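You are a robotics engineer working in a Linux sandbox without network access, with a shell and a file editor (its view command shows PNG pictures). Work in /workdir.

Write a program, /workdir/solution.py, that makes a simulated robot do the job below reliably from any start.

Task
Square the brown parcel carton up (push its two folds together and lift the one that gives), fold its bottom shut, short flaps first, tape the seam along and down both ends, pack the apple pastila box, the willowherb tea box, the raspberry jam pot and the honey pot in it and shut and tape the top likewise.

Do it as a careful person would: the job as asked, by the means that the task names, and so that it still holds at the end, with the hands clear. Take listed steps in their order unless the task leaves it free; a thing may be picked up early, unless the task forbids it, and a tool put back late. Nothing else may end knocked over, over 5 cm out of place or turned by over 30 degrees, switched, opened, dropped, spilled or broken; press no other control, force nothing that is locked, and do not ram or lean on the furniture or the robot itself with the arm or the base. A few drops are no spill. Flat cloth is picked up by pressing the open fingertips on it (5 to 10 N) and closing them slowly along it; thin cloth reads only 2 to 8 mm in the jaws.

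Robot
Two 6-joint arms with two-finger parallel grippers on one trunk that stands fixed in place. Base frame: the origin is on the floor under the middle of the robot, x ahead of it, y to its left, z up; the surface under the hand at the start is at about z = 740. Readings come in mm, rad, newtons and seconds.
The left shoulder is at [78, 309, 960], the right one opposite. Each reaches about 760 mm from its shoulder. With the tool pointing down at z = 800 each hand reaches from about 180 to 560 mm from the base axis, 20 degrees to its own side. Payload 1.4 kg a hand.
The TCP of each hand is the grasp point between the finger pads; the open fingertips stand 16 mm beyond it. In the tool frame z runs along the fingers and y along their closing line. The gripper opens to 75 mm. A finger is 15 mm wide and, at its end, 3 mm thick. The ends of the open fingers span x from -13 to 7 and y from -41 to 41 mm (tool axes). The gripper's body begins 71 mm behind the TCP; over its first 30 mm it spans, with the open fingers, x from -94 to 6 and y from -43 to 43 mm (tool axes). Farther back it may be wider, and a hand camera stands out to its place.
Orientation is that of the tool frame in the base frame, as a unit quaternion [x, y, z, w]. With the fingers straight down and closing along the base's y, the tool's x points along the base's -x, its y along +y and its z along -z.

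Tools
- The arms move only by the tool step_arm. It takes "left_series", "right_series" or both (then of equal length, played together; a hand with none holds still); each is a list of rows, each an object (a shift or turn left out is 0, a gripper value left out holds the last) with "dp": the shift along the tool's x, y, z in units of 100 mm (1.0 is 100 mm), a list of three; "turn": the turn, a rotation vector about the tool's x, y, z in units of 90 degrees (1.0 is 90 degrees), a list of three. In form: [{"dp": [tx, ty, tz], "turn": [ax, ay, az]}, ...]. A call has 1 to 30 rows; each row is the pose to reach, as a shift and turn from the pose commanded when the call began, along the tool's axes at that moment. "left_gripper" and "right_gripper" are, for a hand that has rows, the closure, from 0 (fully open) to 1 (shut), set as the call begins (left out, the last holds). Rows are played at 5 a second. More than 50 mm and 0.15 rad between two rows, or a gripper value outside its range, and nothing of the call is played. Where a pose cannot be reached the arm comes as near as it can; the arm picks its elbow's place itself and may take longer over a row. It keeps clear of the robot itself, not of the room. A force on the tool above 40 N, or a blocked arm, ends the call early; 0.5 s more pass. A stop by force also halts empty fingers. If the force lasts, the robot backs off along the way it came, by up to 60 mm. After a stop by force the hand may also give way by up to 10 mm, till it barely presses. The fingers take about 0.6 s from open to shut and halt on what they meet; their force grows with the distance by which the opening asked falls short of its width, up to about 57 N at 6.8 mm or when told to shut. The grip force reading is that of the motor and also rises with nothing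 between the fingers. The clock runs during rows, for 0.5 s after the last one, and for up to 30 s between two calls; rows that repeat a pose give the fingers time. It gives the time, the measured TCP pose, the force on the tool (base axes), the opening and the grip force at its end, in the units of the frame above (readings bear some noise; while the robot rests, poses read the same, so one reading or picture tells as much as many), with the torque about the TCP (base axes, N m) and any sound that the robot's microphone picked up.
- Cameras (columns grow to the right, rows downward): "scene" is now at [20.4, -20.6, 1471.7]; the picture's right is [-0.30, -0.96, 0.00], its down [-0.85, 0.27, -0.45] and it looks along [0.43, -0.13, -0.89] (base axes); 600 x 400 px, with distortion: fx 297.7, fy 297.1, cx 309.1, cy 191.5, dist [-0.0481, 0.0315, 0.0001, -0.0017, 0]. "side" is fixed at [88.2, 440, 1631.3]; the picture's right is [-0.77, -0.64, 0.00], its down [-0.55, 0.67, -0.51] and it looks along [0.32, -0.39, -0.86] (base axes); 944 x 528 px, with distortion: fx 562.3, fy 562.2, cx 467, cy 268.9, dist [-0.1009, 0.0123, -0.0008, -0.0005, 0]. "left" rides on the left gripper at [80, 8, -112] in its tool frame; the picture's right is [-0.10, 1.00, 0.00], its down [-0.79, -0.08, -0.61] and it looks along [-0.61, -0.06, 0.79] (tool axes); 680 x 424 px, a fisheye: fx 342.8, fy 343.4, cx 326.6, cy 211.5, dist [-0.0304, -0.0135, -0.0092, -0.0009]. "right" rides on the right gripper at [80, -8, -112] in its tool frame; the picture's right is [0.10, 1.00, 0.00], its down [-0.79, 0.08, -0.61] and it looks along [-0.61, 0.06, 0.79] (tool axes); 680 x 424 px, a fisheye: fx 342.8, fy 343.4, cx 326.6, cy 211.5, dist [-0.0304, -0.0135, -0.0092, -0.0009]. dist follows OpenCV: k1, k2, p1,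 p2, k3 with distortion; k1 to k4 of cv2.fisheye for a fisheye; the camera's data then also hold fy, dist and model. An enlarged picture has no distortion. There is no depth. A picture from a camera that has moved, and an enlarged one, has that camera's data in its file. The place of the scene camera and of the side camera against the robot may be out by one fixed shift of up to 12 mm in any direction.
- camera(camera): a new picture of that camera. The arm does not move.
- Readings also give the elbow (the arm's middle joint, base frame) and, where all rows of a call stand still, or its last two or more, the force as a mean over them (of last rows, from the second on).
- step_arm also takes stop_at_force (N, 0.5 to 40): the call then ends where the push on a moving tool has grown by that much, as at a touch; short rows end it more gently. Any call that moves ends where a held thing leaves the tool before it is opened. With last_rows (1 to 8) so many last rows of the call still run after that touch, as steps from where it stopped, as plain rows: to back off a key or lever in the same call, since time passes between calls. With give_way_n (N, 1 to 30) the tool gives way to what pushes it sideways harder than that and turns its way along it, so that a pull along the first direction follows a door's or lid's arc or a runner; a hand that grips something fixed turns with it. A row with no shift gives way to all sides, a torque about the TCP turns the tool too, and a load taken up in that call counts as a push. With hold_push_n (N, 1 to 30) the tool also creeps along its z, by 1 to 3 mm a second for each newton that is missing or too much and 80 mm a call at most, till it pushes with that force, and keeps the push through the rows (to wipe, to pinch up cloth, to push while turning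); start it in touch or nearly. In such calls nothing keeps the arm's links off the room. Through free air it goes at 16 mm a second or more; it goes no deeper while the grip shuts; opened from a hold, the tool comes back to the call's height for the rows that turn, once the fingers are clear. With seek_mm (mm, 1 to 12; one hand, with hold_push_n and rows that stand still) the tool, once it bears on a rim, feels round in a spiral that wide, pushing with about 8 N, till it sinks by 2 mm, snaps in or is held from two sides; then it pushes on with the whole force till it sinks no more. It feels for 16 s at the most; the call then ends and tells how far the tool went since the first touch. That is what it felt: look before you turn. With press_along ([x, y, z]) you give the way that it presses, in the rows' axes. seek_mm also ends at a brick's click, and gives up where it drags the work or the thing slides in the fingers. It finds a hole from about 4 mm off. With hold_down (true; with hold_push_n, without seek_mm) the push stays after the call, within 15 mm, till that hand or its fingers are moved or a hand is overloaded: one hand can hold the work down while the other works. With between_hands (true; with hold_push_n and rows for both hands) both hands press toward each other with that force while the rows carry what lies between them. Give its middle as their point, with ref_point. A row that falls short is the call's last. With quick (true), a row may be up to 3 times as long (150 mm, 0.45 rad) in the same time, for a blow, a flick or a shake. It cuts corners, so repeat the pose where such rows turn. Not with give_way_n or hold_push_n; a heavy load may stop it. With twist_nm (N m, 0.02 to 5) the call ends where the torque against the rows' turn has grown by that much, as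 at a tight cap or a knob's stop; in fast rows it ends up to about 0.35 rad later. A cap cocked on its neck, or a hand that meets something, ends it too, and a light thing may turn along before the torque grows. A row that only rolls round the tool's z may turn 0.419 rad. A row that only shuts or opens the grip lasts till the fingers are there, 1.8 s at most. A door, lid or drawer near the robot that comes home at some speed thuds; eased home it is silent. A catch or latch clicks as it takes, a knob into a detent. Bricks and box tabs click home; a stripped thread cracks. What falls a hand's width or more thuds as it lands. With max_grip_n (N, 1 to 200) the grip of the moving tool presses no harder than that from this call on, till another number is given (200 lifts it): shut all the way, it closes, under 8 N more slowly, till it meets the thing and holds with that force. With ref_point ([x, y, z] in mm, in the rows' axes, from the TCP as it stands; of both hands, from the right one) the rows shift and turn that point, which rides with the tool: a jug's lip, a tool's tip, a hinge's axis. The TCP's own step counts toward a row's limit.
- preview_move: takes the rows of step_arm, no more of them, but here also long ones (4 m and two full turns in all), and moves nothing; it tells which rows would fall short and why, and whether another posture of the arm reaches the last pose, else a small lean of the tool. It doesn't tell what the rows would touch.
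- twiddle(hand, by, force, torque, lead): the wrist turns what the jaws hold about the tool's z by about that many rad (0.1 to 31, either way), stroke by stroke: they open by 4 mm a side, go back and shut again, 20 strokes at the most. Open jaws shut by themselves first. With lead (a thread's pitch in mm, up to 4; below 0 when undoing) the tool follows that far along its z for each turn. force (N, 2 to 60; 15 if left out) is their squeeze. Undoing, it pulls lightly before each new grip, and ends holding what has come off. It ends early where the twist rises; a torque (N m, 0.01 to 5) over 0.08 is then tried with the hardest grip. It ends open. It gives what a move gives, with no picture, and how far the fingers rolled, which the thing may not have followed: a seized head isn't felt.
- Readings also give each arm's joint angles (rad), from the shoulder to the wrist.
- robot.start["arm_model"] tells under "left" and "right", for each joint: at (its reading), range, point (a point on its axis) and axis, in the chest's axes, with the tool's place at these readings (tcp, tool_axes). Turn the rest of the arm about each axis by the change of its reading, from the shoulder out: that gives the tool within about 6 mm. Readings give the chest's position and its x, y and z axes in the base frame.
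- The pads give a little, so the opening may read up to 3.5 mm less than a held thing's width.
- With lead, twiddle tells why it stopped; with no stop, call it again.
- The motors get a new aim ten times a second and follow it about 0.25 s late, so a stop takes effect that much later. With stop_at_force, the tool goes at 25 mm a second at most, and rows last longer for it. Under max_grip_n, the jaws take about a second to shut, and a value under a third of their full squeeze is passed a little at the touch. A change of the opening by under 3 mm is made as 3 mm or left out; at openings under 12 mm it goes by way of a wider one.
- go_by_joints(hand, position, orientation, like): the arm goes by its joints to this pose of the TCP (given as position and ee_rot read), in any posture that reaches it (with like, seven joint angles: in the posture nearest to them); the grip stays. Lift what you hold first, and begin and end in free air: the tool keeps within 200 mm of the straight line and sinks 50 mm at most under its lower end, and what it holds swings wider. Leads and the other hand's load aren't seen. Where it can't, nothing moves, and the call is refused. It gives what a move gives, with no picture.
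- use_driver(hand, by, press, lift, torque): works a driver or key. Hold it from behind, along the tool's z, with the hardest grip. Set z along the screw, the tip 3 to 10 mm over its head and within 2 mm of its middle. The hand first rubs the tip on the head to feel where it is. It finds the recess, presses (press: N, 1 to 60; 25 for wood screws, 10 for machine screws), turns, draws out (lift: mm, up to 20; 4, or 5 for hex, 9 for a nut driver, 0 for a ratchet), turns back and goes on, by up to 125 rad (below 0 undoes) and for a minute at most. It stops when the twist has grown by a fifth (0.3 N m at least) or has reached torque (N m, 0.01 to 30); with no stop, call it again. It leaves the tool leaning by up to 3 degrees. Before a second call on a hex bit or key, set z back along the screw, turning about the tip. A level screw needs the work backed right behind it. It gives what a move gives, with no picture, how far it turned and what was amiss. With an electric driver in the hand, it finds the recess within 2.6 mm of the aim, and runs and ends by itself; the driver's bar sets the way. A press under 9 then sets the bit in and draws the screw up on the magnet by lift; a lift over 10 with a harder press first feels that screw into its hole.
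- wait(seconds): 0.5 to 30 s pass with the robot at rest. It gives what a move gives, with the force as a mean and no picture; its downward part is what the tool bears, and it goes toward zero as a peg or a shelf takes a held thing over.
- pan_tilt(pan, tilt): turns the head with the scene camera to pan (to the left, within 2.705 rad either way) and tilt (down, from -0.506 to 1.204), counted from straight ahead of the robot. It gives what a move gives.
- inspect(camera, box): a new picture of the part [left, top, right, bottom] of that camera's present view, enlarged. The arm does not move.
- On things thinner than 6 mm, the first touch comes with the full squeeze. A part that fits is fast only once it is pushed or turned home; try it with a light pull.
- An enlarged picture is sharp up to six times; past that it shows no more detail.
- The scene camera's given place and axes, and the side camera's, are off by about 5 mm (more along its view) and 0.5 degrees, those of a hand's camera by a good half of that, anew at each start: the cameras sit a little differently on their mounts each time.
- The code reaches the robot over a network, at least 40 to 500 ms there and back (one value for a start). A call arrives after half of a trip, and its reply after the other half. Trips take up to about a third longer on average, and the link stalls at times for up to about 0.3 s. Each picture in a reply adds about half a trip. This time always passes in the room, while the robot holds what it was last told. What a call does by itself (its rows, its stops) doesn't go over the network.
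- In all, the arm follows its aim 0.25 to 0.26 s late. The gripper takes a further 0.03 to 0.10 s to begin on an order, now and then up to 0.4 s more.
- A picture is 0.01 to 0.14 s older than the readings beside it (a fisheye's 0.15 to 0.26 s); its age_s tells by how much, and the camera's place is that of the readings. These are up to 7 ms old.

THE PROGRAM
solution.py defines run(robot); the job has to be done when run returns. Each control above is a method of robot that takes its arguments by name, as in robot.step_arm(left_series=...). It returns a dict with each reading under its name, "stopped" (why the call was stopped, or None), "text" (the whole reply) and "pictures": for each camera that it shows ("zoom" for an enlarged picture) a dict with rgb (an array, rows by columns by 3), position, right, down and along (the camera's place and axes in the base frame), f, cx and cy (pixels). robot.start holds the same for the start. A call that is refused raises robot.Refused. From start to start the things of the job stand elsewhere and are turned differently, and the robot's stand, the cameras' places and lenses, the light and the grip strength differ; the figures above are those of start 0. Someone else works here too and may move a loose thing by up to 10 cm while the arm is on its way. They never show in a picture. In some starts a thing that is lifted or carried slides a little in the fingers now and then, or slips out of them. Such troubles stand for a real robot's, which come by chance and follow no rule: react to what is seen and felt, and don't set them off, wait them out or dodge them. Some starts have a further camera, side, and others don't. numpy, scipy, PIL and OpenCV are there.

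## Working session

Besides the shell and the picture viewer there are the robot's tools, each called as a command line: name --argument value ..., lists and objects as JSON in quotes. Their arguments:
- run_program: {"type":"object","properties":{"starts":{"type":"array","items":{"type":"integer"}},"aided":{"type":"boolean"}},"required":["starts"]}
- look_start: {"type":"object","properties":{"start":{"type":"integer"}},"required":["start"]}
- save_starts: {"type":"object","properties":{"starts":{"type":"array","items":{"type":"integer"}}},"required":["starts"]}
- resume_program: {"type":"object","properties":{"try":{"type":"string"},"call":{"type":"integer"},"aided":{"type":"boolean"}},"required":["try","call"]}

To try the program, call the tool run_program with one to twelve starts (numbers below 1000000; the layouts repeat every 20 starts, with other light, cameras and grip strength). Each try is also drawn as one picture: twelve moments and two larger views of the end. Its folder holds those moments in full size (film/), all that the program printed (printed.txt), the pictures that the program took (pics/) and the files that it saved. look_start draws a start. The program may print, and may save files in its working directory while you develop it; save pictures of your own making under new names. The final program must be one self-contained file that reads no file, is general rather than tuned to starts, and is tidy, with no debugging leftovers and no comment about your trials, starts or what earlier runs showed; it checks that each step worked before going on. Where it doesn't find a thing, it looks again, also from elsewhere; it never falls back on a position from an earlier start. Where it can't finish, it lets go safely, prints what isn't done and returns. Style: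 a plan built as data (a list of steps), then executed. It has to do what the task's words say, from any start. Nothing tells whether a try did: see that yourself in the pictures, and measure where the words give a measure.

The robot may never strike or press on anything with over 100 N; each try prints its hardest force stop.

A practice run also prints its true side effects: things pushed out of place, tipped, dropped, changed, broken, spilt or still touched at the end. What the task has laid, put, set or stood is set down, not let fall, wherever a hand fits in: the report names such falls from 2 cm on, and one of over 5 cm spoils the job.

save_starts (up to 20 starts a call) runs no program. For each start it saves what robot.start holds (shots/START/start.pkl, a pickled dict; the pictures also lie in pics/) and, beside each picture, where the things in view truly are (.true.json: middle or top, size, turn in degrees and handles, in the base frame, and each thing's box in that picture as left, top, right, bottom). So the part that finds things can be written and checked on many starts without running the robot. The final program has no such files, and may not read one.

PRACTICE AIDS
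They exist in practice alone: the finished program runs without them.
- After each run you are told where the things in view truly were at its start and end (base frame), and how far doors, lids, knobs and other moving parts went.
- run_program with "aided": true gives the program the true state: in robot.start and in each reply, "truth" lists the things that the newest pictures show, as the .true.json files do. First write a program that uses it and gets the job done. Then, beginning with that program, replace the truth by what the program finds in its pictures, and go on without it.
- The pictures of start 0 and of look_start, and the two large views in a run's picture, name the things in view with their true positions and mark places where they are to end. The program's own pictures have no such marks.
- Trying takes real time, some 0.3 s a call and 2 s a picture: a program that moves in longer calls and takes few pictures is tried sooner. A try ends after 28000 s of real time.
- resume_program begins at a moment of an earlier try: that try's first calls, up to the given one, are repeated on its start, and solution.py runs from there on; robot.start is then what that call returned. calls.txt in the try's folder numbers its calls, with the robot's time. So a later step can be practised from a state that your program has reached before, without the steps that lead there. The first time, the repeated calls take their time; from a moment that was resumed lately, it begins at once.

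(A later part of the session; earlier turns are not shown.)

```bash
cd /workdir && sed -n 1,400p src/d_job.py
```

```text
# ---------------------------------------------------------------- the job

PARKED = {"left": Goal(vec(280, 480, 980), heading(35, 80)),
          "right": Goal(vec(190, -570, 990), heading(-65, 80))}
LOOKING = {"left": Goal(vec(400, 40, 1060), heading(-35, 55)),
           "right": Goal(vec(380, -380, 1060), heading(-10, 55))}
# Joint angles from which a hand's camera sees the flat carton.
SURVEY = {
    "left": [(-44, 50, 51, 38, 105, 97), (-71, 35, 77, 63, 46, 101), (-73, 25, 99, 46, 46, 91),
             (-49, 12, 114, -5, 96, 103), (-40, 49, 50, 52, 132, -38), (-42, 43, 68, 66, 102, -70),
             (-29, 30, 99, 44, 143, -89), (-30, 43, 83, 8, 146, -87)],
    "right": [(-10, 17, 99, 74, 66, -28), (-14, -1, 107, 55, 77, -105), (47, 44, 92, 75, 145, -95),
              (65, 1, 127, 38, 141, -72), (27, 17, 100, 74, 112, 69), (-33, 49, 67, 69, 38, 82),
              (-41, 31, 121, 59, 29, 94), (-58, 3, 142, 14, 25, 91)]}
# Where the arms reach best for each part of the work.
FLAT_PLACE = Place(415, -210, 0)
LYING_PLACE = Place(410, -225, 0)
FOLDING_PLACE = Place(432, -180, 1)
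PACKING_PLACE = Place(315, -118, 22)
GUN_PLACE = Place(420, -620, 38)


class Job:
    """What is known of the robot and the things while the plan runs."""

    def __init__(self, robot):
        self.arms = Arms(robot)
        self.eyes = Eyes(robot, self.arms)
        self.carton, self.gun = Carton(Place(440, -160)), Gun(Place(470, -560))
        self.gun_home = self.gun_grasp = self.good_in_hand = None
        self.goods, self.packed = {}, set()           # those seen outside the carton; those in it
        self.attempt = 0

    def see(self, thing, hands_free=True, or_else=()):
        """Look for a thing from the head; failing that, with the arms away, and from the hands."""
        find = partial(self.eyes.find, thing, or_else=or_else,
                       others=[other for other in (self.carton, *self.goods.values()) if other.name != thing.name])
        found = find(40) if not or_else else None
        found = found or find(170)
        if found is None and hands_free:
            self.park(*HANDS)
            found = find(260)
            for hand in HANDS:
                if found is None:
                    self.arms.swing(**{hand: LOOKING[hand]}, hold=2)
                    found = find(view=self.eyes.from_hand(hand))
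                    self.park(hand)
        check(found, f"the {thing.name} is not seen as it should be")
        return found

    def see_carton(self, hands_free=True, **expected):
        self.carton = replace(self.carton, **expected)
        self.carton = self.see(self.carton, hands_free)
        return self.carton.place

    def see_gun(self):
        self.gun = self.see(self.gun)
        return self.gun.place

    def see_good(self, good):
        self.goods[good.name] = self.see(self.goods.get(good.name, good))
        return self.goods[good.name].place

    def park(self, *hands):
        away = {hand: PARKED[hand] for hand in hands if self.arms.goal[hand].rows_to(PARKED[hand], 20) > 1}
        if away:
            self.arms.swing(**away)

    def approach(self, place, see, hover, **options):
        """Bring the hands to their hover goals at a thing, till it is seen to have stayed put."""
        for _ in range(4):
            goals = hover(place)
            self.arms.swing(**goals, **options)
            place, before = see(), place
            if place.near(before, 12, 6):
                if any(self.arms.goal[hand].rows_to(goal, 20) > 1 for hand, goal in goals.items()):
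                    self.arms.swing(**goals)
                return place
        raise Trouble("a thing does not stay where it is")

    def holds(self, hand, width):
        return 0.8 * width - 2 < self.arms.opening(hand) < 1.3 * width + 2

    def pinch_flap(self, hand):
        self.arms.move(jaws={hand: 0}, hold=2, max_grip_n=200)
        check(self.holds(hand, CARD), f"the {hand} hand missed a flap")


def leaning(lean):
    """The turn that makes an upright thing lean toward x and y by these angles."""
    return turn(Y, lean[0]) @ turn(X, -lean[1])


def leaned_in(hand, point, R, spot=0 * Z):
    """A spot of the tool on a point, the hand leaning toward its shoulder as the reach demands."""
    toward = unit((SHOULDER[hand] - point)[:2])
    goals = [tip_at(point, leaning(toward * lean) @ R, spot) for lean in range(0, 40, 2)]
    return max(goals, key=lambda goal: min(room(hand, goal), 0.15))


def prodding(hand, place, point, lean, spot=FINGERTIP):
    """A fingertip on a point, from the hand's own side: the jaws lie along the place's y and the
    hand leans outward. It is pitched as steeply as the arm's reach allows."""
    tilt = place.R @ turn(X, -lean if hand == "left" else lean)
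    goals = [tip_at(point, tilt @ heading(0, pitch), spot) for pitch in range(86, 40, -3)]
    return max(goals, key=lambda goal: min(room(hand, goal), 0.3))


def from_end(place, side, lean, tipped=0.0, flip=1):
    """Tool axes for a hand at the carton's left (1) or right (-1) end with the jaws across the
    carton, leaning outward, the fingers tipped away from the robot. With flip -1 the sloping
    edge of the fingers is on the outside."""
    (c, s), (ct, st) = cos_sin(lean), cos_sin(tipped)
    down, outward = vec(st, 0, -ct), side * Y
    x, z = flip * (outward * c + down * s), down * c - outward * s
    return place.R @ np.c_[x, np.cross(z, x), z]


def look_around(job):
    """Find the things, and learn from the flat carton how hands and cameras truly stand."""
    arms, eyes = job.arms, job.eyes
    job.park(*HANDS)
    eyes.face_the_table()
    place, shots = job.see_carton(), []
    for hand in HANDS:
        for angles in SURVEY[hand]:
            arms.swing(**{hand: pose_of(hand, np.radians(angles))}, hold=2)
            shots.append((hand, arms.read_pose(hand), eyes.from_hand(hand)))
        job.park(hand)
    check(job.see_carton().near(place, 2, 1), "the carton was moved while it was measured")
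    job.carton = eyes.calibrate(job.carton, eyes.close_up(place.at(0, -WIDTH / 2), 215), shots)


# ---------------------------------------------------------------- squaring and turning the carton

def slide_flat_carton(job):
    """Draw the flat carton with two fingertips to where both hands have room at its folds."""
    arms = job.arms

    def fingers(place, height, force=0.0):
        point = place.at(0, -70, 2 * CARD + height)
        return leaned_in("right", point, heading(place.yaw, 90), FINGERTIP).pushing(-Z * force)

    for force in (6, 8, 10):
        place = job.approach(job.carton.place, job.see_carton, lambda at: {"right": fingers(at, 85)},
                             jaws={"right": 75})
        arms.move(right=[fingers(place, 15), fingers(place, 0, force)], step=15)
        arms.move(right=fingers(FLAT_PLACE, 0, force), step=12, within=50)
        arms.move(right=fingers(FLAT_PLACE, 70), step=20)
        if job.see_carton(place=FLAT_PLACE).near(FLAT_PLACE, 35, 9):
            return
    raise Trouble("the flat carton does not slide")


def open_carton(job):
    """Push the two folds together and lift the right one, which gives, till the walls stand."""
    arms, gape = job.arms, (15, 19, 11)[job.attempt % 3]
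    upper_finger = vec(4, gape / 2 + 2.5, 16)         # level with the fold when the other is on the table
    first = job.carton.corner if job.carton.corner > 6 else 0

    def tips(place, corner=0.0, gap=0.0, heights=(0.0, 0.0), force=0.0):
        c, s = cos_sin(corner)
        left = place.at(-10, LENGTH / 2 + gap, heights[0])
        right = place.at(-10, -LENGTH / 2 - WIDTH * c - gap, WIDTH * s + heights[1])
        push, down = unit(left - right) * force, Z * min(force, 2)
        planted = down + Z * force / 3 if corner < 70 else 0
        return {"left": prodding("left", place, left, 23 + corner / 10).pushing(-push * vec(1, 1, 0) - planted),
                "right": prodding("right", place, right, 24, upper_finger).pushing(
                    push if corner else push - down)}

    def too_far_apart():
        return (np.linalg.norm(arms.pose("left").tip - arms.pose("right").tip)
                - np.linalg.norm(arms.goal["left"].tip - arms.goal["right"].tip))

    place = job.approach(job.carton.place, job.see_carton, lambda at: tips(at, first, 14, (115, 90)),
                         jaws={"left": 0, "right": gape})
    arms.reach(**tips(place, first, 14, (20, 28)))
    arms.move(**tips(place, first, 14, (-8, 0)), step=10)
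    low = (arms.pose("left").tip[2] - TABLE,
           0 if first else (arms.pose("right").p + arms.pose("right").R @ upper_finger)[2] - TABLE)
    for force in (4,) if first else (6, 12, 18):
        arms.move(**tips(place, first, -3, low, force), step=5)
        check(too_far_apart() > -25, "a fingertip slipped off a fold")
    extra = 0.0
    for corner, force, at in ((20, 14, place), (38, 11, place), (52, 8, place), (64, 5, place),
                              (76, 4, LYING_PLACE), (90, 4, LYING_PLACE)):
        if corner > first:
            arms.move(**tips(at, corner, -3, (low[0] if at is place else 16, 0), force + extra), step=10, within=55)
            extra = np.clip(extra + 0.12 * (too_far_apart() + 5), -2, 8)
    job.see_carton(False, place=LYING_PLACE, corner=98)


def set_corners(job):
    """Press the walls over beyond the square and hold them there, so that they spring back to it."""
    arms, place = job.arms, job.carton.place

    def fold(corner, height=0.0):
        c, s = cos_sin(corner)
        return prodding("right", place, place.at(-10, -LENGTH / 2 - WIDTH * c, WIDTH * s + height), 24,
                        vec(4, 10, 16))

    def top(corner, height=0.0):
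        c, s = cos_sin(corner)
        return tip_at(place.at(0, 10 - WIDTH * c, 2 * CARD + WIDTH * s + height), from_end(place, 1, 55))

    beside = prodding("left", place, place.at(-10, 122, 60), 32)
    arms.move(right=fold(92).pushing(-Z * 3), left=arms.goal["left"].slack, step=15)
    arms.move(left=[beside, tip_at(place.at(0, 170, 180), top(90).R), top(110, 35)])
    arms.move(right=[fold(a).pushing(-Z * 3) for a in (102, 112)], step=12, jaws={"left": 50})
    arms.move(left=top(112).pushing(-Z * 3), step=15)
    arms.move(left=[top(a).pushing(-Z * 6) for a in (124, 135)], right=[fold(112, 20), fold(95, 50)], step=12)
    arms.wait(8)
    arms.move(left=[top(120), top(105), top(90, 5), top(90, 50)], step=12)
    job.park(*HANDS)
    job.see_carton(corner=90)
    check(job.carton.square, "the walls do not stay square")


def stand_carton(job, end_up, to):
    """Take it by the upper one of its near flaps and turn that end up."""
    arms = job.arms

    def on_flap(place, tilt, height=0.0, radius=48):
        c, s = cos_sin(tilt)
        along, across = LONG_HINGE + radius, WIDTH / 2 + CARD / 2
        point = place.at(across * s - along * c, 12,
                         (MIDDLE_HEIGHT[end_up] + along) * s + (MIDDLE_HEIGHT[""] + across) * c + height)
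        return tip_at(point, from_end(place, 1, 66, min(90 - tilt, 72)))

    job.park("right")
    place = job.approach(job.carton.place, job.see_carton, lambda at: {"left": on_flap(at, 0, 100, 95)},
                         jaws={"left": 50})
    arms.reach(left=on_flap(place, 0, 2, 92), step=20)
    arms.move(left=on_flap(place, 0, 2), step=12)
    arms.move(left=on_flap(place, 18, 15), jaws={"left": 22}, step=12)
    job.pinch_flap("left")
    arms.move(left=[on_flap(place, 40, 17), on_flap(FOLDING_PLACE, 70, 24), on_flap(to, 90, 28)], step=15)
    standing = on_flap(to, 90, 3)
    arms.move(left=standing, step=8)
    arms.move(jaws={"left": 30}, hold=2)
    arms.move(left=[standing.shifted(to.R @ vec(0, 25, 50)), standing.shifted(vec(-30, 130, 80))], step=20)
    job.see_carton(place=to, end_up=end_up)


def by_end_walls(place, height, gap=0.0, force=0.0, x=0.0):
    """The shut fingertips of both hands on the end walls."""
    return {hand: tip_at(place.at(x, side * (105 + gap), height),
                         place.R @ turn(X, -37 * side) @ heading(0, 62)).pushing(place.R @ Y * -side * force)
            for hand, side in zip(HANDS, (1, -1))}


def take_by_end_walls(job, height, force, x=0.0):
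    over = MIDDLE_HEIGHT[job.carton.end_up] + 130
    place = job.approach(job.carton.place, job.see_carton, lambda at: by_end_walls(at, over, 40),
                         jaws={"left": 0, "right": 0})
    job.arms.reach(**by_end_walls(place, height, 16, x=x))
    job.arms.move(**by_end_walls(place, height, 0, 1, x), step=8)
    job.arms.move(**by_end_walls(place, height, 0, force, x), step=8)


def leave_end_walls(job, place, height):
    job.arms.swing(**by_end_walls(place, height, 25), step=12)
    job.arms.move(**by_end_walls(place, 230, 50))


def shift_carton(job, to, force):
    """Slide the standing carton between the hands, unless it stands near enough."""
    height = 88
    for distance, angle in ((14, 5), (20, 7), (25, 9)):
        if job.carton.place.near(to, distance, angle):
            return
        take_by_end_walls(job, height, force)
        job.arms.reach(**by_end_walls(to, height + 3, 0, force), step=10)
        leave_end_walls(job, to, height)
        job.see_carton(place=to)
    check(job.carton.place.near(to, 30, 10), "the carton does not slide to its place")


def tip_carton(job):
    """Lift it between two fingertips near its front, so that it swings onto its side."""
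    arms, off_middle = job.arms, 46
    take_by_end_walls(job, 112, 6, -off_middle)
    arms.move(**by_end_walls(job.carton.place, 180, 0, 6, 10), step=8, hold=5)
    for height in (150, MIDDLE_HEIGHT[""] + off_middle - 4):
        arms.move(**by_end_walls(LYING_PLACE, height, 0, 6, -9), step=8)
    leave_end_walls(job, LYING_PLACE, height)
    job.see_carton(place=LYING_PLACE, end_up="", corner=90, flaps=FOLDS[0], taped=True)


# ---------------------------------------------------------------- folding the flaps

def across_short_flaps(carton, y, z, tipped=18, force=0.0):
    """The right hand's fingertips over the left short flap and its heel over the right one."""
    goal = tip_at(carton.at(-5, y, z), from_end(carton.place, -1, 37, tipped, -1))
    return goal.pushing(-Z * force).pushing(-Z * force, carton.at(-5, y - 110, z))


def fold_left_flap(job):
    """Bend it in the jaws, which does not push the walls askew, then press it on down."""
    arms, first = job.arms, job.carton.flaps[0]

    def on_flap(place, angle, lean, radius=48, gape=0.0, force=0.0, pitch=72):
        c, s = cos_sin(angle)
        point = replace(job.carton, place=place).at(-10, 101.75 - radius * s, radius * c - 2 * CARD)
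        return tip_at(point, place.R @ turn(X, lean) @ heading(0, pitch), vec(0, gape / 2, 16)).pushing(
            place.R @ vec(0, -min(c / 2, 0.25), -1) * force)

    job.park("left")
    flap = partial(on_flap, job.approach(job.carton.place, job.see_carton,
                                         lambda at: {"right": on_flap(at, first, 0, 98, pitch=58)},
                                         jaws={"right": 50}))
    arms.reach(right=flap(first, first), step=15)
    job.pinch_flap("right")
    arms.move(right=[flap(first, first, force=3), flap(28, 28, force=6)], step=10)
    check(job.holds("right", CARD), "the left flap is blocked")
    arms.move(right=[flap(a, a, force=6) for a in (45, 61)], step=10, within=20)
    arms.move(right=flap(76, 58, 52, 14, 6), jaws={"right": 14}, step=10)
    arms.move(right=[flap(92, 45, 52, 40, 5.5), flap(108, 35, 50, 40, 4.5)], jaws={"right": 40}, step=10, hold=8)
    arms.move(right=[flap(60, 35, 55, 40), flap(35, 25, 95, 40), flap(25, 10, 125, pitch=58)], step=20)
    job.see_carton(flaps=FOLDS[1])


def fold_right_flap(job):
    """Push it in against the left hand, which braces the other end."""
    arms, carton = job.arms, job.carton
    left = carton.place.R @ Y

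    def brace(gap, z=-22, force=0.0):
        return tip_at(carton.at(0, 105 + gap, z), from_end(carton.place, 1, 56)).pushing(-left * force)

    def on_flap(angle, radius, gap=0.0, force=0.0):
        c, s = cos_sin(angle)
        goal = across_short_flaps(carton, radius * s - 101.75 - (gap + 5) * c, radius * c + gap * s, 38 - angle / 5)
        return goal.shifted(carton.place.R @ X * 3).pushing((left * c - Z * s) * force)

    arms.swing(brace(45, 45), on_flap(0, 110, 35), jaws={"left": 60, "right": 0})
    arms.reach(brace(18), on_flap(0, 55, 18), step=20)
    for angle, force in ((10, 4), (35, 5.5), (65, 5), (95, 4)):
        arms.move(brace(0, force=max(force * cos_sin(angle)[0], 0)), on_flap(angle, 55, 0, force), step=10)
    arms.move([brace(20), brace(60, 45)], [on_flap(60, 60, 15), across_short_flaps(carton, -30, 65)], step=15)
    job.see_carton(False, flaps=FOLDS[2])


def hold_short_flaps(job):
    """Keep both down with the right hand, so that a long flap can pass over them."""
    arms, across = job.arms, partial(across_short_flaps, job.carton)
    if arms.goal["right"].rows_to(across(-30, 65), 50) > 2:
        arms.swing(right=across(-60, 110), jaws={"right": 0})
    arms.reach(right=across(62, 58))
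    arms.move(right=[across(62, 20), across(57, -3, force=2.5)], step=10, within=22)
    job.see_carton(False, flaps=(88, 92, 0, 0))


def on_long_flap(carton, side, angle, y=70, radius=51, force=0.0):
    """The left hand's jaws about the left corner of the far (1) or near (-1) long flap."""
    c, s = cos_sin(angle)
    hinge = vec(side * 71.75, y, -CARD)
    goal = tip_at(carton.at(*(hinge + radius * vec(-side * s, 0, c))),
                  from_end(carton.place, 1, 82, side * angle))
    return goal.pushing(-Z * force, carton.at(*hinge))


def take_long_flap(job, flap, angle):
    job.arms.swing(left=flap(angle, 165, 62), jaws={"left": 52})
    job.arms.reach(left=flap(angle, 125, 54))
    job.arms.move(left=flap(angle), step=15)
    job.pinch_flap("left")


def leave_long_flap(job, flap, angle):
    job.arms.move(left=flap(angle), step=15)
    job.arms.move(jaws={"left": 22}, hold=2)
    job.arms.move(left=flap(angle, 145, 60), step=20)


def spread_long_flaps(job):
    """Bend them a little outward, as they block the short ones when they lean in."""
    for side in (1, -1):
        flap = partial(on_long_flap, job.carton, side)
        take_long_flap(job, flap, 0)
        job.arms.move(left=[flap(0, force=8), flap(-20, force=8)], step=10, hold=10)
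        leave_long_flap(job, flap, -4)
        job.see_carton()


def fold_long_flap(job, side):
    """Take a long flap by its corner and crease it over the short ones."""
    arms, carton, index = job.arms, job.carton, 2 if side > 0 else 3
    flap = partial(on_long_flap, carton, side)
    take_long_flap(job, flap, carton.flaps[index])
    arms.move(left=[flap(a, force=1 + a / 8) for a in np.linspace(carton.flaps[index], 35, 4)[1:]], step=10, within=20)
    if side > 0:
        arms.move(right=[across_short_flaps(carton, *spot) for spot in ((45, 60), (20, 100), (-60, 100))], step=20)
    arms.move(left=[flap(a, force=1 + a / 8) for a in (50, 66, 80)], step=10)
    if arms.miss("left") > 10:
        arms.move(left=flap(73, force=10), step=10)
    arms.wait(25)
    arms.move(left=flap(62, force=4), step=15)
```

```bash
cd /workdir && sed -n 400,780p src/d_job.py
```

```text
    arms.move(left=flap(62, force=4), step=15)
    leave_long_flap(job, flap, 45)
    job.park("right")
    job.see_carton(flaps=FOLDS[index + 1])
    check(job.carton.flaps[index] > 25, "a long flap does not stay bent")


# ---------------------------------------------------------------- taping

def shift_gun(job, to):
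    """Carry the gun by the middle of its handle to another place on the table."""
    arms = job.arms

    def handle(place, height=0.0):
        return leaned_in("right", place.at(*HANDLE_MIDDLE) + Z * (GUN_HEIGHT + height), heading(place.yaw, 90))

    def carried(place, height):
        return handle(place, height).pushing(Z * GUN_WEIGHT, place.at(*GUN_MASS_CENTRE))

    job.park(*HANDS)
    place = job.approach(job.see_gun(), job.see_gun, lambda at: {"right": handle(at, 85)}, jaws={"right": 62})
    arms.reach(right=handle(place, 25), step=20)
    arms.move(right=handle(place), step=15, within=15)
    arms.move(jaws={"right": 0}, hold=3, max_grip_n=200)
    check(job.holds("right", HANDLE_WIDTH), "the hand missed the tape gun's handle")
    job.gun_home = job.gun_home or place
    arms.move(right=[carried(place, 30), carried(to, 30)], step=20)
    arms.move(right=[carried(to, 3), handle(to, -2)], step=10)
    arms.move(jaws={"right": 62}, hold=2)
    arms.move(right=handle(to, 90))
    job.gun = Gun(to)
    job.park("right")
    check(job.see_gun().near(to, 25, 10), "the tape gun did not come to its place")


def return_gun(job):
    shift_gun(job, job.gun_home)


def gun_at(job, roller, R, push=0 * Z):
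    """The right hand's goal that puts the gun's roller on a point, with R as the gun's axes."""
    goal = Goal(roller + R @ (job.gun_grasp.p - ROLLER), R @ job.gun_grasp.R)
    return goal.pushing(Z * GUN_WEIGHT, roller + R @ (GUN_MASS_CENTRE - ROLLER)).pushing(push, roller)


def gun_lying(job, place, height):
    return gun_at(job, place.at(*ROLLER) + Z * (GUN_HEIGHT + height), place.R)


def gun_taping(job, y, z, tilt=0.0, push=(0.0, 0.0)):
    """The gun upright in the plane of the seam, its handle tilted toward the left end."""
    c, s = cos_sin(tilt)
    nose, R = vec(0, -s, -c), job.carton.place.R
    return gun_at(job, job.carton.at(0, y, z), R @ np.c_[nose, np.cross(-X, nose), -X], R @ vec(0, *push))


def take_gun(job):
    """Grip the neck of its handle so that the hand is level when the gun is upright."""
    arms = job.arms

    def neck(place, height=0.0):
        return Goal(place.at(*HANDLE_NECK) + Z * (GUN_HEIGHT + height), heading(place.yaw + 180, 90))

    def gun_laid_ready():
        if not job.see_gun().near(GUN_PLACE, 25, 10):
            shift_gun(job, GUN_PLACE)
        return job.gun.place

    job.park(*HANDS)
    place = job.approach(gun_laid_ready(), gun_laid_ready, lambda at: {"right": neck(at, 100)}, jaws={"right": 62})
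    arms.reach(right=neck(place, 30), step=20)
    arms.move(right=neck(place), step=15, within=15)
    arms.move(jaws={"right": 0}, hold=3, max_grip_n=200)
    check(job.holds("right", HANDLE_WIDTH), "the hand missed the tape gun's handle")
    job.gun_grasp = Goal(HANDLE_NECK, heading(180, 90))
    job.eyes.in_hand["right"] = placed(GUN_HULL, job.gun_grasp.inverse.p, job.gun_grasp.inverse.R)
    arms.move(right=gun_lying(job, place, 120), step=20)


def put_gun(job):
    arms = job.arms
    if arms.goal["right"].R[2, 2] > -0.7:
        arms.swing(right=gun_taping(job, -260, 60))
    arms.swing(right=gun_lying(job, GUN_PLACE, 120))
    arms.move(right=gun_lying(job, GUN_PLACE, 20), step=16, within=80)
    lying = gun_lying(job, GUN_PLACE, 0)
    arms.move(right=[lying, lying.slack], step=8, within=80)
    arms.move(jaws={"right": 62}, hold=2)
    job.gun, job.gun_grasp, job.eyes.in_hand["right"] = Gun(GUN_PLACE), None, None
    arms.move(right=lying.slack.shifted(Z * 110))


def roller_at(job, goal):
    """Where the roller is for this pose of the hand, along the carton's y and z."""
    roller = goal @ job.gun_grasp.inverse @ Goal(ROLLER, np.eye(3))
    return (job.carton.place.R.T @ (roller.p - job.carton.at()))[1:]


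def roll(job, *goals):
    """Lead the roller through these goals, and give by how much it ends off the last."""
    job.arms.move(right=list(goals), step=8)
    off = roller_at(job, job.arms.pose("right")) - roller_at(job, goals[-1])
    check(np.abs(off).max() < 18 and job.holds("right", HANDLE_WIDTH), "the tape gun's roller is off its way")
    return off


def press_roller(job, y, z, tilt, push):
    """Press the roller on the carton, and give by how much that surface is off."""
    way, off = unit(vec(*push)), 0.0
    while abs(off) < 24:
        beyond = roll(job, gun_taping(job, *(vec(y, z) + off * way), tilt, push)) @ way
        off += beyond
        if abs(beyond) < 4 or off * beyond <= 0:
            return off * way.sum()
    raise Trouble("the roller does not bear on the carton")


def tape_seam(job):
    """While the left hand holds the flaps shut, roll the tape up the right end and along the seam."""
    arms, gun = job.arms, partial(gun_taping, job)

    def holder(y, z, force=0.0):
        x = FLAP * np.diff(np.sin(np.radians(job.carton.flaps[2:])))[0] / 2 * (z > 25)
        return tip_at(job.carton.at(x, y, z), from_end(job.carton.place, 1, 48)).pushing(-Z * force)

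    arms.swing(left=holder(70, 85), right=gun(-260, 20), jaws={"left": 75})
    check(job.see_carton(False).near(FOLDING_PLACE, 35, 11), "the carton has left its place")
    arms.reach(left=holder(55, 65))
    arms.move(left=holder(55, 30, 1), step=10)
    arms.move(jaws={"left": 50}, hold=2)
    arms.move(left=[holder(55, 15, 7), holder(55, 0, 19)], step=8)
    check(abs(arms.pose("left").tip[2] - job.carton.at()[2]) < 8, "the long flaps are not held shut")
    job.see_carton(False, flaps=FOLDS[-1])
    arms.reach(right=gun(-135, -TAB), step=20)
    arms.heard = ""
    dy = press_roller(job, -116, -TAB, 0, (4.3, 0))
    roll(job, gun(dy - 116, -10, 0, (4.3, 0)))
    roll(job, gun(dy - 118, -8), gun(dy - 118, 16), gun(dy - 95, 18))
    dz = press_roller(job, dy - 92, 12, 0, (0, -4.5))
    roll(job, gun(dy - 45, dz + 12, 0, (0, -5)))
    check("rip" in arms.heard, "the tape does not unroll")
    arms.move(left=[holder(55, 10), holder(70, 70), holder(230, 70)], step=20)
    job.park("left")
    roll(job, gun(dy + 92, dz + 12, 0, (0, -5)))
    roll(job, gun(dy + 92, dz + 20))


def tape_left_end(job):
    """Tilt the gun over the edge, roll it down the wall and draw it away, which cuts the tape."""
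    arms, gun = job.arms, partial(gun_taping, job)

    def holder(z, yaw=-73, pitch=49, y=40):
        return tip_at(job.carton.at(-15, y, z), heading(yaw, pitch, -66))

    place, tilt = job.carton.place, 92
    check(job.see_carton(False).near(place, 12, 5), "the carton has left its place")
    over_the_gun = [tip_at(vec(500, 180, 1100), heading(-15, 30, -55)), holder(170, -56, 30, 15),
                    holder(70, -64, 42, 20)]
    arms.move(right=[gun(100, 25, 45), gun(112, 22, tilt), gun(128, 15, tilt)], step=12)
    arms.reach(right=gun(126, -10, tilt), step=10)
    arms.swing(left=over_the_gun[0], jaws={"left": 0})
    arms.move(left=over_the_gun[1:])
    arms.move(left=[holder(15), holder(1).pushing(vec(0, 1.5, -11))], step=15, within=20)
    dy = press_roller(job, 116, -10, tilt, (-4.3, 0))
    roll(job, gun(dy + 116, -TAB - 3, tilt, (-4.3, 0)))
    arms.move(right=gun(dy + 124, -TAB - 3, tilt), step=8)
    arms.move(left=[holder(15), *over_the_gun[::-1]], step=25)
    job.park("left")
    arms.move(right=[gun(150, -35, 60), gun(180, 0, 30), gun(180, 50)], step=15)
    arms.move(right=gun(-150, 70))


def check_tape(job):
    """See that tape lies all along the seam and down both ends."""
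    job.park(*HANDS)
    place, carton = job.see_carton(), job.carton
    check(shows_tape(job.eyes.close_up(carton.at(), 140), carton, [(y, 0) for y in range(-90, 91, 10)]),
          "tape is missing along the seam")
    job.arms.swing(**by_end_walls(place, carton.at()[2] - TABLE + 15, 65, x=-35), hold=2)
    for hand, y in zip(HANDS, (104, -104)):
        check(shows_tape(job.eyes.from_hand(hand), carton, [(y, z) for z in (-12, -24, -36)]),
              f"tape is missing down the {hand} end")


# ---------------------------------------------------------------- packing

def about_good(good, place, height=0.0):
    """The left hand about a good outside the carton, as upright as the arm's reach allows."""
    upright = heading(-20 if good.round else wrap(place.yaw, 180) - 90, 90)
    return leaned_in("left", place.at(z=BOARD + good.grip_height - 8 + height), upright, 8 * Z)


def pick_good(job, good):
    """Grip it gently from above."""
    arms, grip = job.arms, partial(about_good, good)
    job.park(*HANDS)
    place = job.approach(job.see_good(good), partial(job.see_good, good), lambda at: {"left": grip(at, 105)},
                         jaws={"left": 75 if good.size[2] > 50 else 66})
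    arms.reach(left=grip(place, 45), step=20)
    arms.move(left=grip(place), step=12, within=14)
    arms.move(jaws={"left": 0}, hold=5, max_grip_n=good.squeeze)
    check(job.holds("left", good.size[0]), f"the hand missed the {good.name}")
    job.good_in_hand = job.goods[good.name]
    lifted = grip(place, 105).pushing(Z * good.weight)
    if not arms.follow({"left": [lifted]}, step=15):      # a good that settles in the jaws ends the call
        arms.move(left=lifted, step=15)
    check(job.holds("left", good.size[0]), f"the {good.name} has slipped out of the hand")


def pack_good(job, good):
    """Lower it into its corner of the carton, leaning so that the hand clears the flaps."""
    arms = job.arms

    def holding(foot, yaw, lean):
        return leaned_in("left", foot, leaning(lean) @ heading(yaw, 90), good.grip_height * Z)

    def slot(height, inward=0.0, load=1):
        foot = place.at(*vec(*good.slot) * (1 - inward), 2 * CARD + height)
        return holding(foot, place.yaw + good.hand_yaw, place.R[:2, :2] @ good.lean).pushing(Z * good.weight * load)

    def lower(*spots, within):
        arms.move(left=[slot(*spot) for spot in spots], step=12, within=within)
        check(job.holds("left", good.size[0]), f"the {good.name} has slipped out of the hand")

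    place = job.see_carton(False)
    check(place.near(PACKING_PLACE, 35, 12), "the carton has left its place")
    arms.swing(left=holding(vec(370, 60, TABLE + 205), -45, (-16, 13)))
    arms.swing(left=slot(195, 0.4))
    arms.reach(left=slot(185, 0.4))
    lower((150, 0.35), (120, 0.25), within=25)
    lower((90, 0.1), (50,), within=25)
    lower((15,), (3, 0, 0), within=22)
    arms.move(jaws={"left": good.size[0] + 10}, hold=3)
    job.good_in_hand = None
    job.packed.add(job.goods.pop(good.name).name)
    arms.move(left=[slot(*spot, 0) for spot in ((40, 0), (80, 0.2), (120, 0.4), (185, 0.4))], step=20)


def put_good_back(job):
    good, job.good_in_hand = job.good_in_hand, None
    job.arms.swing(left=about_good(good, good.place, 105))
    job.arms.move(left=about_good(good, good.place), step=12)
    job.arms.move(jaws={"left": good.size[0] + 20}, hold=3)
    job.arms.move(left=about_good(good, good.place, 105), step=20)


# ---------------------------------------------------------------- when a step goes wrong

def back_off(job, hand):
    """Draw a hand back along its fingers, raise it and swing it outward."""
    arms, pose = job.arms, job.arms.pose(hand)
    keep = hand == "left" and job.good_in_hand and job.holds(hand, job.good_in_hand.size[0])
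    if pose.rows_to(PARKED[hand], 40) > 2:
        arms.swing(**{hand: pose}, jaws={} if keep else {hand: min(arms.opening(hand) + 16, 75)}, hold=2)
        rise = np.clip(job.carton.place.at(z=200)[2] - pose.tip[2], 0, 200) * (pose.R[2, 2] < -0.9)
        clear = leaned_in(hand, pose.p - pose.R[:, 2] * (0 if rise else 55) + Z * (rise + 10), pose.R)
        arms.follow({hand: [clear if room(hand, clear) > 0 else pose]}, step=20)
        q = joints(hand, arms.pose(hand))
        while pose_of(hand, q).tip[2] < TABLE + 310 and q[1] > -0.5:
            q[1] -= 0.05
        arms.swing(**{hand: pose_of(hand, q)})
        arms.swing(**{hand: pose_of(hand, np.r_[joints(hand, PARKED[hand])[0], q[1:]])})
    if keep:
        put_good_back(job)
    job.park(hand)


def lift_gun_off(job):
    arms, pose = job.arms, job.arms.pose("right")
    y, z = roller_at(job, pose)
    if abs(y) < 200:
        held = pose.pushing(Z * GUN_WEIGHT, (pose @ job.gun_grasp.inverse).p)
        out = job.carton.place.R @ Y * np.sign(y) * 25 * (z < 5)
        arms.swing(right=held.shifted(out))
        arms.move(right=[held.shifted(out + Z * (80 - z)), gun_taping(job, y, 90), gun_taping(job, -200, 90)], step=20)


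def let_go(job):
    """Set down what the hands hold and bring them clear of everything."""
    with suppress(Trouble):
        back_off(job, "left")
    with suppress(Trouble):
        if job.gun_grasp and job.holds("right", HANDLE_WIDTH):
            lift_gun_off(job)
            put_gun(job)
        job.gun_grasp = job.eyes.in_hand["right"] = None
        back_off(job, "right")


def take_stock(job):
    check(not job.gun_grasp, "the tape gun is still in the hand")
    job.park(*HANDS)
    job.carton = job.see(job.carton, or_else=job.carton.other_states)


# ---------------------------------------------------------------- the plan

class Step:
    """An action with its arguments. It is left out if its stage begins with a carton for which
    the condition does not hold."""

    def __init__(self, action, *arguments, when=lambda job: True):
        self.action, self.arguments, self.when = action, arguments, when


def lies(job):
    return not job.carton.end_up


def unsquared(job):
    return lies(job) and not job.carton.square


def stands_up(flap):
    return lambda job: job.carton.flaps[flap] < 30


def shutting(force):
    return [Step(shift_carton, FOLDING_PLACE, force),
            Step(spread_long_flaps, when=lambda job: job.attempt and stands_up(1)(job)),
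            Step(fold_left_flap, when=stands_up(0)),
            Step(fold_right_flap, when=stands_up(1)),
            Step(hold_short_flaps, when=stands_up(2)),
            Step(fold_long_flap, 1, when=stands_up(2)),
            Step(fold_long_flap, -1, when=stands_up(3)),
            Step(shift_carton, FOLDING_PLACE, force),
            Step(take_gun), Step(tape_seam), Step(tape_left_end), Step(put_gun), Step(check_tape)]


def packing(good):
    def outside(job):
        return good.name not in job.packed

    return [Step(shift_carton, PACKING_PLACE, 10, when=lambda job: not job.carton.place.near(PACKING_PLACE, 28, 10)),
            Step(pick_good, good, when=outside),
            Step(pack_good, good, when=outside)]


PLAN = [
    ("look round", [Step(look_around)]),
    ("lay the tape gun ready", [Step(shift_gun, GUN_PLACE)]),
    ("square the carton up", [
        Step(slide_flat_carton, when=lambda job: lies(job) and job.carton.corner < 15),
        Step(open_carton, when=unsquared),
        Step(set_corners, when=unsquared),
        Step(stand_carton, "bottom", FOLDING_PLACE, when=lies)]),
    ("shut and tape the bottom", shutting(4)),
    ("turn the carton upright", [
        Step(tip_carton, when=lambda job: job.carton.end_up == "bottom"),
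        Step(stand_carton, "top", PACKING_PLACE, when=lambda job: job.carton.end_up != "top")]),
    *[("pack the " + good.name, packing(good)) for good in (PASTILA, TEA, JAM, HONEY)],
    ("shut and tape the top", shutting(12)),
    ("put the tape gun back", [Step(return_gun)]),
]
ATTEMPTS = 5


def carry_out(job, name, steps):
    """Do the steps of a stage; where one goes wrong, let go, look, and begin the stage anew."""
    for job.attempt in range(ATTEMPTS):
        try:
            if job.attempt:
                take_stock(job)
            for step in [step for step in steps if step.when(job)]:
                step.action(job, *step.arguments)
            return True
        except (Trouble, job.arms.robot.Refused) as trouble:
            print(f"{name}: {trouble}")
            let_go(job)
    return False


def run(robot):
    job = Job(robot)
    for done, (name, steps) in enumerate(PLAN):
        if not carry_out(job, name, steps):
            print("Not done: " + "; ".join(name for name, _ in PLAN[done:]))
            return
    print("The carton is packed, shut and taped.")
```

```bash
cd /workdir && cat src/z_dev.py; cat dev/ds.py; cat dev/ed.py; cat dev/v1.py; cat l.sh pic.sh; ls runs/075_start18 | head -80; nproc; free -g
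```

```text
# ================================================================ DEV HARNESS
import pickle, glob, json, os, traceback, time
np.set_printoptions(precision=1, suppress=True, linewidth=200)
def I(v): return '(' + ','.join(f'{round(float(np.nan_to_num(x, nan=-999)))}' for x in v) + ')'
def log(*a, **k):
    with open('log.txt', 'a') as f: f.write(' '.join(map(str, a)) + '\n')
print = log
def tstate(T, n):
    N = {k.replace('brown parcel carton', 'c'): t for k, t in T.items() if t['n'] == n}; o = ''
    if 'c' in N: c = N['c']; o += f"c{I(c['centre'])} y{c['yaw'] + 90:.0f} t{c['tilt']:.0f}"
    for k, t in sorted(N.items()):
        if 'now' in t and abs(t['now']) > 2.5 and abs(t['now'] - 90) > 0.7 and 'back wall' not in k and not ('right wall' in k and 'c left wall' in N): o += ' ' + ''.join(w[0] for w in k.split()[1:3]) + f"{t['now']:.0f}"
    return o
class Proxy:
    def __init__(s, robot):
        s.robot, s.start, s.Refused, s.n, s.T, s.calls, s.job = robot, robot.start, robot.Refused, 0, {}, [], None
        s.take(robot.start)
    def take(s, r):
        for t in r.get('truth', []): s.T[t['name']] = dict(t, n=s.n)
    def __getattr__(s, name):
        def call(**kw):
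            r = getattr(s.robot, name)(**kw); s.n += 1; s.take(r)
            s.calls.append(dict({k: v for k, v in r.items() if k not in ('pictures', 'text')}, n=s.n, call=name))
            for cam, p in r.get('pictures', {}).items():
                cv2.imwrite(f'v{s.n:03d}_{cam}.png', p['rgb'][..., ::-1]); s.calls[-1]['pic'] = {k: v for k, v in p.items() if k != 'rgb'}
            if name == 'step_arm':
                o = f'[{s.n}] ' + [f.name + ':' + str(f.lineno) for f in traceback.extract_stack() if f.name not in ('call', 'play', '<genexpr>', 'move', 'swing', 'reach', 'follow', 'roll', 'lower')][-1]
                for h in HANDS:
                    if h + '_series' in kw:
                        m = s.job.arms.skew[h].true(Goal(vec(*r[h + '_position']), Rotation.from_quat(r[h + '_ee_rot']).as_matrix()))
                        o += f" {h[0].upper()}{I(m.tip)} e{I(m.tip - s.job.arms.goal[h].tip)} F{I(r[h + '_ft_force'])} o{r[h + '_opening']:.0f}"
                extra = [l[:130] for l in r['text'].split('\n') if 'out of reach' in l or l.startswith(('heard', 'stopped'))]
                log(o, '|', tstate(s.T, s.n), *extra)
            return r
        return call
_lead = Arms.lead
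def lead(self, hand, goal):
    q, m = solve_joints(hand, goal)
    if m < 0 and getattr(lead, 'n', None) != self.robot.n: lead.n = self.robot.n; log(f'   !! reach {hand} {I(goal.p)} q{I(np.degrees(q))} {m:.2f}')
    return _lead(self, hand, goal)
Arms.lead = lead
_find = Eyes.find
def find(self, thing, *a, **k):
    P = self.robot
    if getattr(P.robot, 'dry', False) is True: return P.robot.find(thing)
    FITS.clear(); f = _find(self, thing, *a, **k); q = ' '.join(f'{r[1][0]:.1f}/{r[2][0]:.2f}' for r in FITS)
    t = next((t for n, t in P.T.items() if n.endswith(thing.name)), None); o = ''
    if f and t:
        C = vec(*t['centre'])
        if thing.name == 'carton' and (f.end_up or f.taped): C = (C + P.T['brown parcel carton back wall']['centre']) / 2
        o = ' err' + I([f.place.x - C[0], f.place.y - C[1], wrap(f.place.yaw - t['yaw'], 90) * (len(f.turns) > 1)])
        if thing.name == 'carton': o += f' k{f.corner:.0f} f{I(f.flaps)}'
    log(f'[{P.n}] . see', thing.name, I((f.place.x, f.place.y, f.place.yaw)) + o if f else 'NONE', q); return f
Eyes.find = find; _fit = fit; FITS = []
def fit(*a, **k): FITS.append(_fit(*a, **k)); return FITS[-1]
class Saver(pickle.Pickler):
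    def persistent_id(s, o):
        if isinstance(o, Proxy): return 'robot'
        if isinstance(o, type) and globals().get(o.__name__) is o and o.__module__ == __name__: return o.__name__
class Halt(BaseException): pass
_run, _Job = run, Job
def run(robot):
    P = Proxy(robot); first = 0; G = globals()
    if RESUME:
        class Loader(pickle.Unpickler):
            def persistent_load(s, k): return P if k == 'robot' else globals()[k]
        first = RESUME[1]; job, P.n, P.T = Loader(open(glob.glob(f'/workdir/runs/{RESUME[0]}*/ck{first}.pkl')[0], 'rb')).load()
        fresh = _Job(P)
        for a, b in ((job, fresh), (job.arms, fresh.arms), (job.eyes, fresh.eyes)):
            for k, v in vars(b).items(): vars(a).setdefault(k, v)
    else: job = _Job(P)
    P.job = job; i = 0; plan = []
    def logged(i, action):
        def act(job, *a):
            if not os.path.exists(f'ck{i}.pkl'): Saver(open(f'ck{i}.pkl', 'wb')).dump((job, P.n, P.T))
            log(f'=== {i} @{P.n} {action.__name__} t={job.arms.reading["clock"]:.0f} cpu={time.process_time():.0f}' + ' retry' * (job.attempt > 0))
            if i >= STOP: raise Halt
            action(job, *a)
        return act
    for name, steps in PLAN:
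        plan.append((name, [Step(logged(i + k, st.action), *st.arguments, when=lambda job, st=st, n=i + k: (n >= first or job.attempt > 0) and st.when(job)) for k, st in enumerate(steps)])); i += len(steps)
    try:
        for name, steps in plan:
            if not carry_out(job, 'TROUBLE ' + name, steps): log('GAVE UP'); break
        else: log(f'=== {i} @{P.n} ALL DONE t={job.arms.reading["clock"]:.0f}')
    except Halt: pass
    except Exception: log('CRASH', traceback.format_exc()[-900:])
    try: job.eyes.close_up(job.carton.place.at(z=90), 200); robot.pan_tilt(pan=2.6, tilt=-0.5)
    except Exception: pass
    pickle.dump(P.calls, open('calls.pkl', 'wb'))
ATTEMPTS = 3
"""dataset of logged looks: looks(run glob, name) -> (tag, view with arms hidden, truth dict, job at the step's start, log line)"""
exec(open('/workdir/dev/v.py').read())
import re, os
def ck(d,k,r):
    class Loader(pickle.Unpickler):
        def persistent_load(s,key): return r if key=='robot' else globals()[key]
    return Loader(open(f'{d}/ck{k}.pkl','rb')).load()[0]
def looks(pattern,name):
    for d in sorted(glob.glob('/workdir/runs/'+pattern)):
        if not os.path.exists(d+'/ck1.pkl'): continue
        r=Replay(d); step=0
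        for l in open(d+'/log.txt'):
            m=re.match(r'=== (\d+)',l)
            if m: step=int(m[1])
            m=re.match(r'\[(\d+)\] \. see '+name,l)
            if not m or step==0: continue
            n=int(m[1]); job=ck(d,step,r); r.arms.skew=job.arms.skew; r.eyes.mount=job.eyes.mount; r.eyes.in_hand=getattr(job.eyes,'in_hand',r.eyes.in_hand); r.go(n)
            p=r.camera()['pictures']
            if 'zoom' not in p: continue
            T={t['name']:t for c in r.C if c['n']<=n for t in c.get('truth',[])}
            yield f"{d.split('/')[-1]}/{n}", r.eyes.without_arms(View(p['zoom'],job.eyes.mount['scene'])), T, job, l
def wire(view,shape,im=None):
    im=view.rgb[...,::-1].copy() if im is None else im
    for b in shape:
        for a in range(3):
            for s in((-.5,-.5),(-.5,.5),(.5,-.5),(.5,.5)):
                c=b[0]+s[0]*b[1+(a+1)%3]+s[1]*b[1+(a+2)%3]; u,v=view.project([c-b[1+a]/2,c+b[1+a]/2])
                cv2.line(im,tuple(u.round().astype(int).tolist()),tuple(v.round().astype(int).tolist()),(0,255,0),1)
    return im
def sheet(ims,cols,w=440,f='/workdir/view/a.png'):
    ims=[cv2.resize(i,(w,w*ims[0].shape[0]//ims[0].shape[1]),interpolation=cv2.INTER_AREA) for i in ims]
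    ims+=[ims[0]*0]*(-len(ims)%cols); cv2.imwrite(f,np.vstack([np.hstack(ims[i:i+cols]) for i in range(0,len(ims),cols)]))
def edit(f):
    global s,name; name='/workdir/src/'+f+'.py'; s=open(name).read()
def sub(a,b,n=1):
    global s
    assert s.count(a)==n,(a,s.count(a)); s=s.replace(a,b); open(name,'w').write(s)
exec(open('/workdir/dev/v.py').read())
for d in sys.argv[1:]:
    r=Replay(d); T=r.T; t0=time.time(); r.go(3); r.eyes.overview=View(r.camera()['pictures']['scene'])
    err=lambda f,k,o=90: 'NONE' if f is None else f"{vec(f.place.x-T[k]['centre'][0],f.place.y-T[k]['centre'][1],wrap(f.place.yaw-T[k]['yaw']-o,180)*(len(f.turns)>1))}{FITS[-1][2][0]:.2f}"
    c=r.go(4).find(Carton(Place(440,-160))); over=FITS[-1][3][0][0]; print(d,'raw',err(c,'brown parcel carton'))
    shots=[]
    for f in sorted(glob.glob(d+'/v*_left.png')+glob.glob(d+'/v*_right.png')):
        n,h=f.split('/v')[-1][:-4].split('_'); r.go(int(n)); shots.append((h,r.arms.read_pose(h),r.eyes.from_hand(h)))
    c=r.eyes.calibrate(c,over,shots); v,ins,fi,a=FITS[-1]
    print('  cal',err(c,'brown parcel carton'),'scene',v[3:9],'fit',(fi*10).astype(int),f'{time.time()-t0:.0f}s'); print('  L',v[9:15],v[21:33]); print('  R',v[15:21],v[33:])
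    ims=[draw(vw,c,p) for vw,p in zip(a[0],a[2](v)[1])]; o='  '
    for n,t in ((6,Gun(Place(470,-560))),(5,PASTILA),(5,TEA),(5,JAM),(5,HONEY)):
        f=r.go(n).find(t); o+=t.colour+err(f,t.name if n==5 else 'red tape gun',90*(n==5))+' '; ims.append(draw(FITS[-1][3][0][0],f or t,cm=True))
    print(o,f'{time.time()-t0:.0f}s')
    for i,im in enumerate(ims): cv2.imwrite(f'view/f{i}.png',im)
#!/bin/bash
# l.sh k [from-pattern] [to-pattern]: compact log, truth shown only when it changes
./last.sh ${1:-1} | sed -n "/${2:-.}/,/${3:-ZZZZ}/p" | python3 -c "
import sys
last=''
for l in sys.stdin:
    l=l.rstrip()
    if l.startswith('['): p=l.split(' '); l=' '.join(p[:1]+p[2:])
    a,_,b=l.partition(' | ')
    print((a if b==last or not b else l)[:190]); last=b or last
"
#!/bin/bash
# pic.sh k cols width n1 n2 ... (call numbers; none = all zooms)
cd /workdir; d=$(ls -d runs/* | sort -V | tail -${1:-1} | head -1); c=$2; w=$3; shift 3
if [ $# = 0 ]; then f=$(ls $d/v*_zoom.png | tail -${N:-16}); else f=$(for n in "$@"; do ls $d/v$(printf %03d $n)_*.png; done); fi
rm -f view/a.png; python3 dev/mont.py view/a.png $c $w $f
calls.pkl
calls.txt
ck0.pkl
film
film.png
log.txt
pics
printed.txt
solution.py
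v003_scene.png
v004_zoom.png
v006_left.png
v008_left.png
v010_left.png
v012_left.png
v014_left.png
v016_left.png
v018_left.png
v020_left.png
v023_right.png
v025_right.png
v027_right.png
v029_right.png
v031_right.png
v033_right.png
v035_right.png
v037_right.png
v039_zoom.png
v040_zoom.png
v041_zoom.png
v043_scene.png
v044_zoom.png
v046_left.png
v048_left.png
v050_left.png
v052_left.png
v054_left.png
v056_left.png
v058_left.png
v060_left.png
v063_right.png
v065_right.png
v067_right.png
v069_right.png
v071_right.png
v073_right.png
v075_right.png
v077_right.png
v079_zoom.png
v080_zoom.png
v081_zoom.png
v083_scene.png
v084_zoom.png
v086_left.png
v088_left.png
v090_left.png
v092_left.png
v094_left.png
v096_left.png
v098_left.png
v100_left.png
v103_right.png
v105_right.png
v107_right.png
v109_right.png
v111_right.png
v113_right.png
v115_right.png
v117_right.png
v119_zoom.png
v120_zoom.png
v121_zoom.png
2
               total        used        free      shared  buff/cache   available
Mem:               3           0           3           0           0           3
Swap:              0           0           0
```

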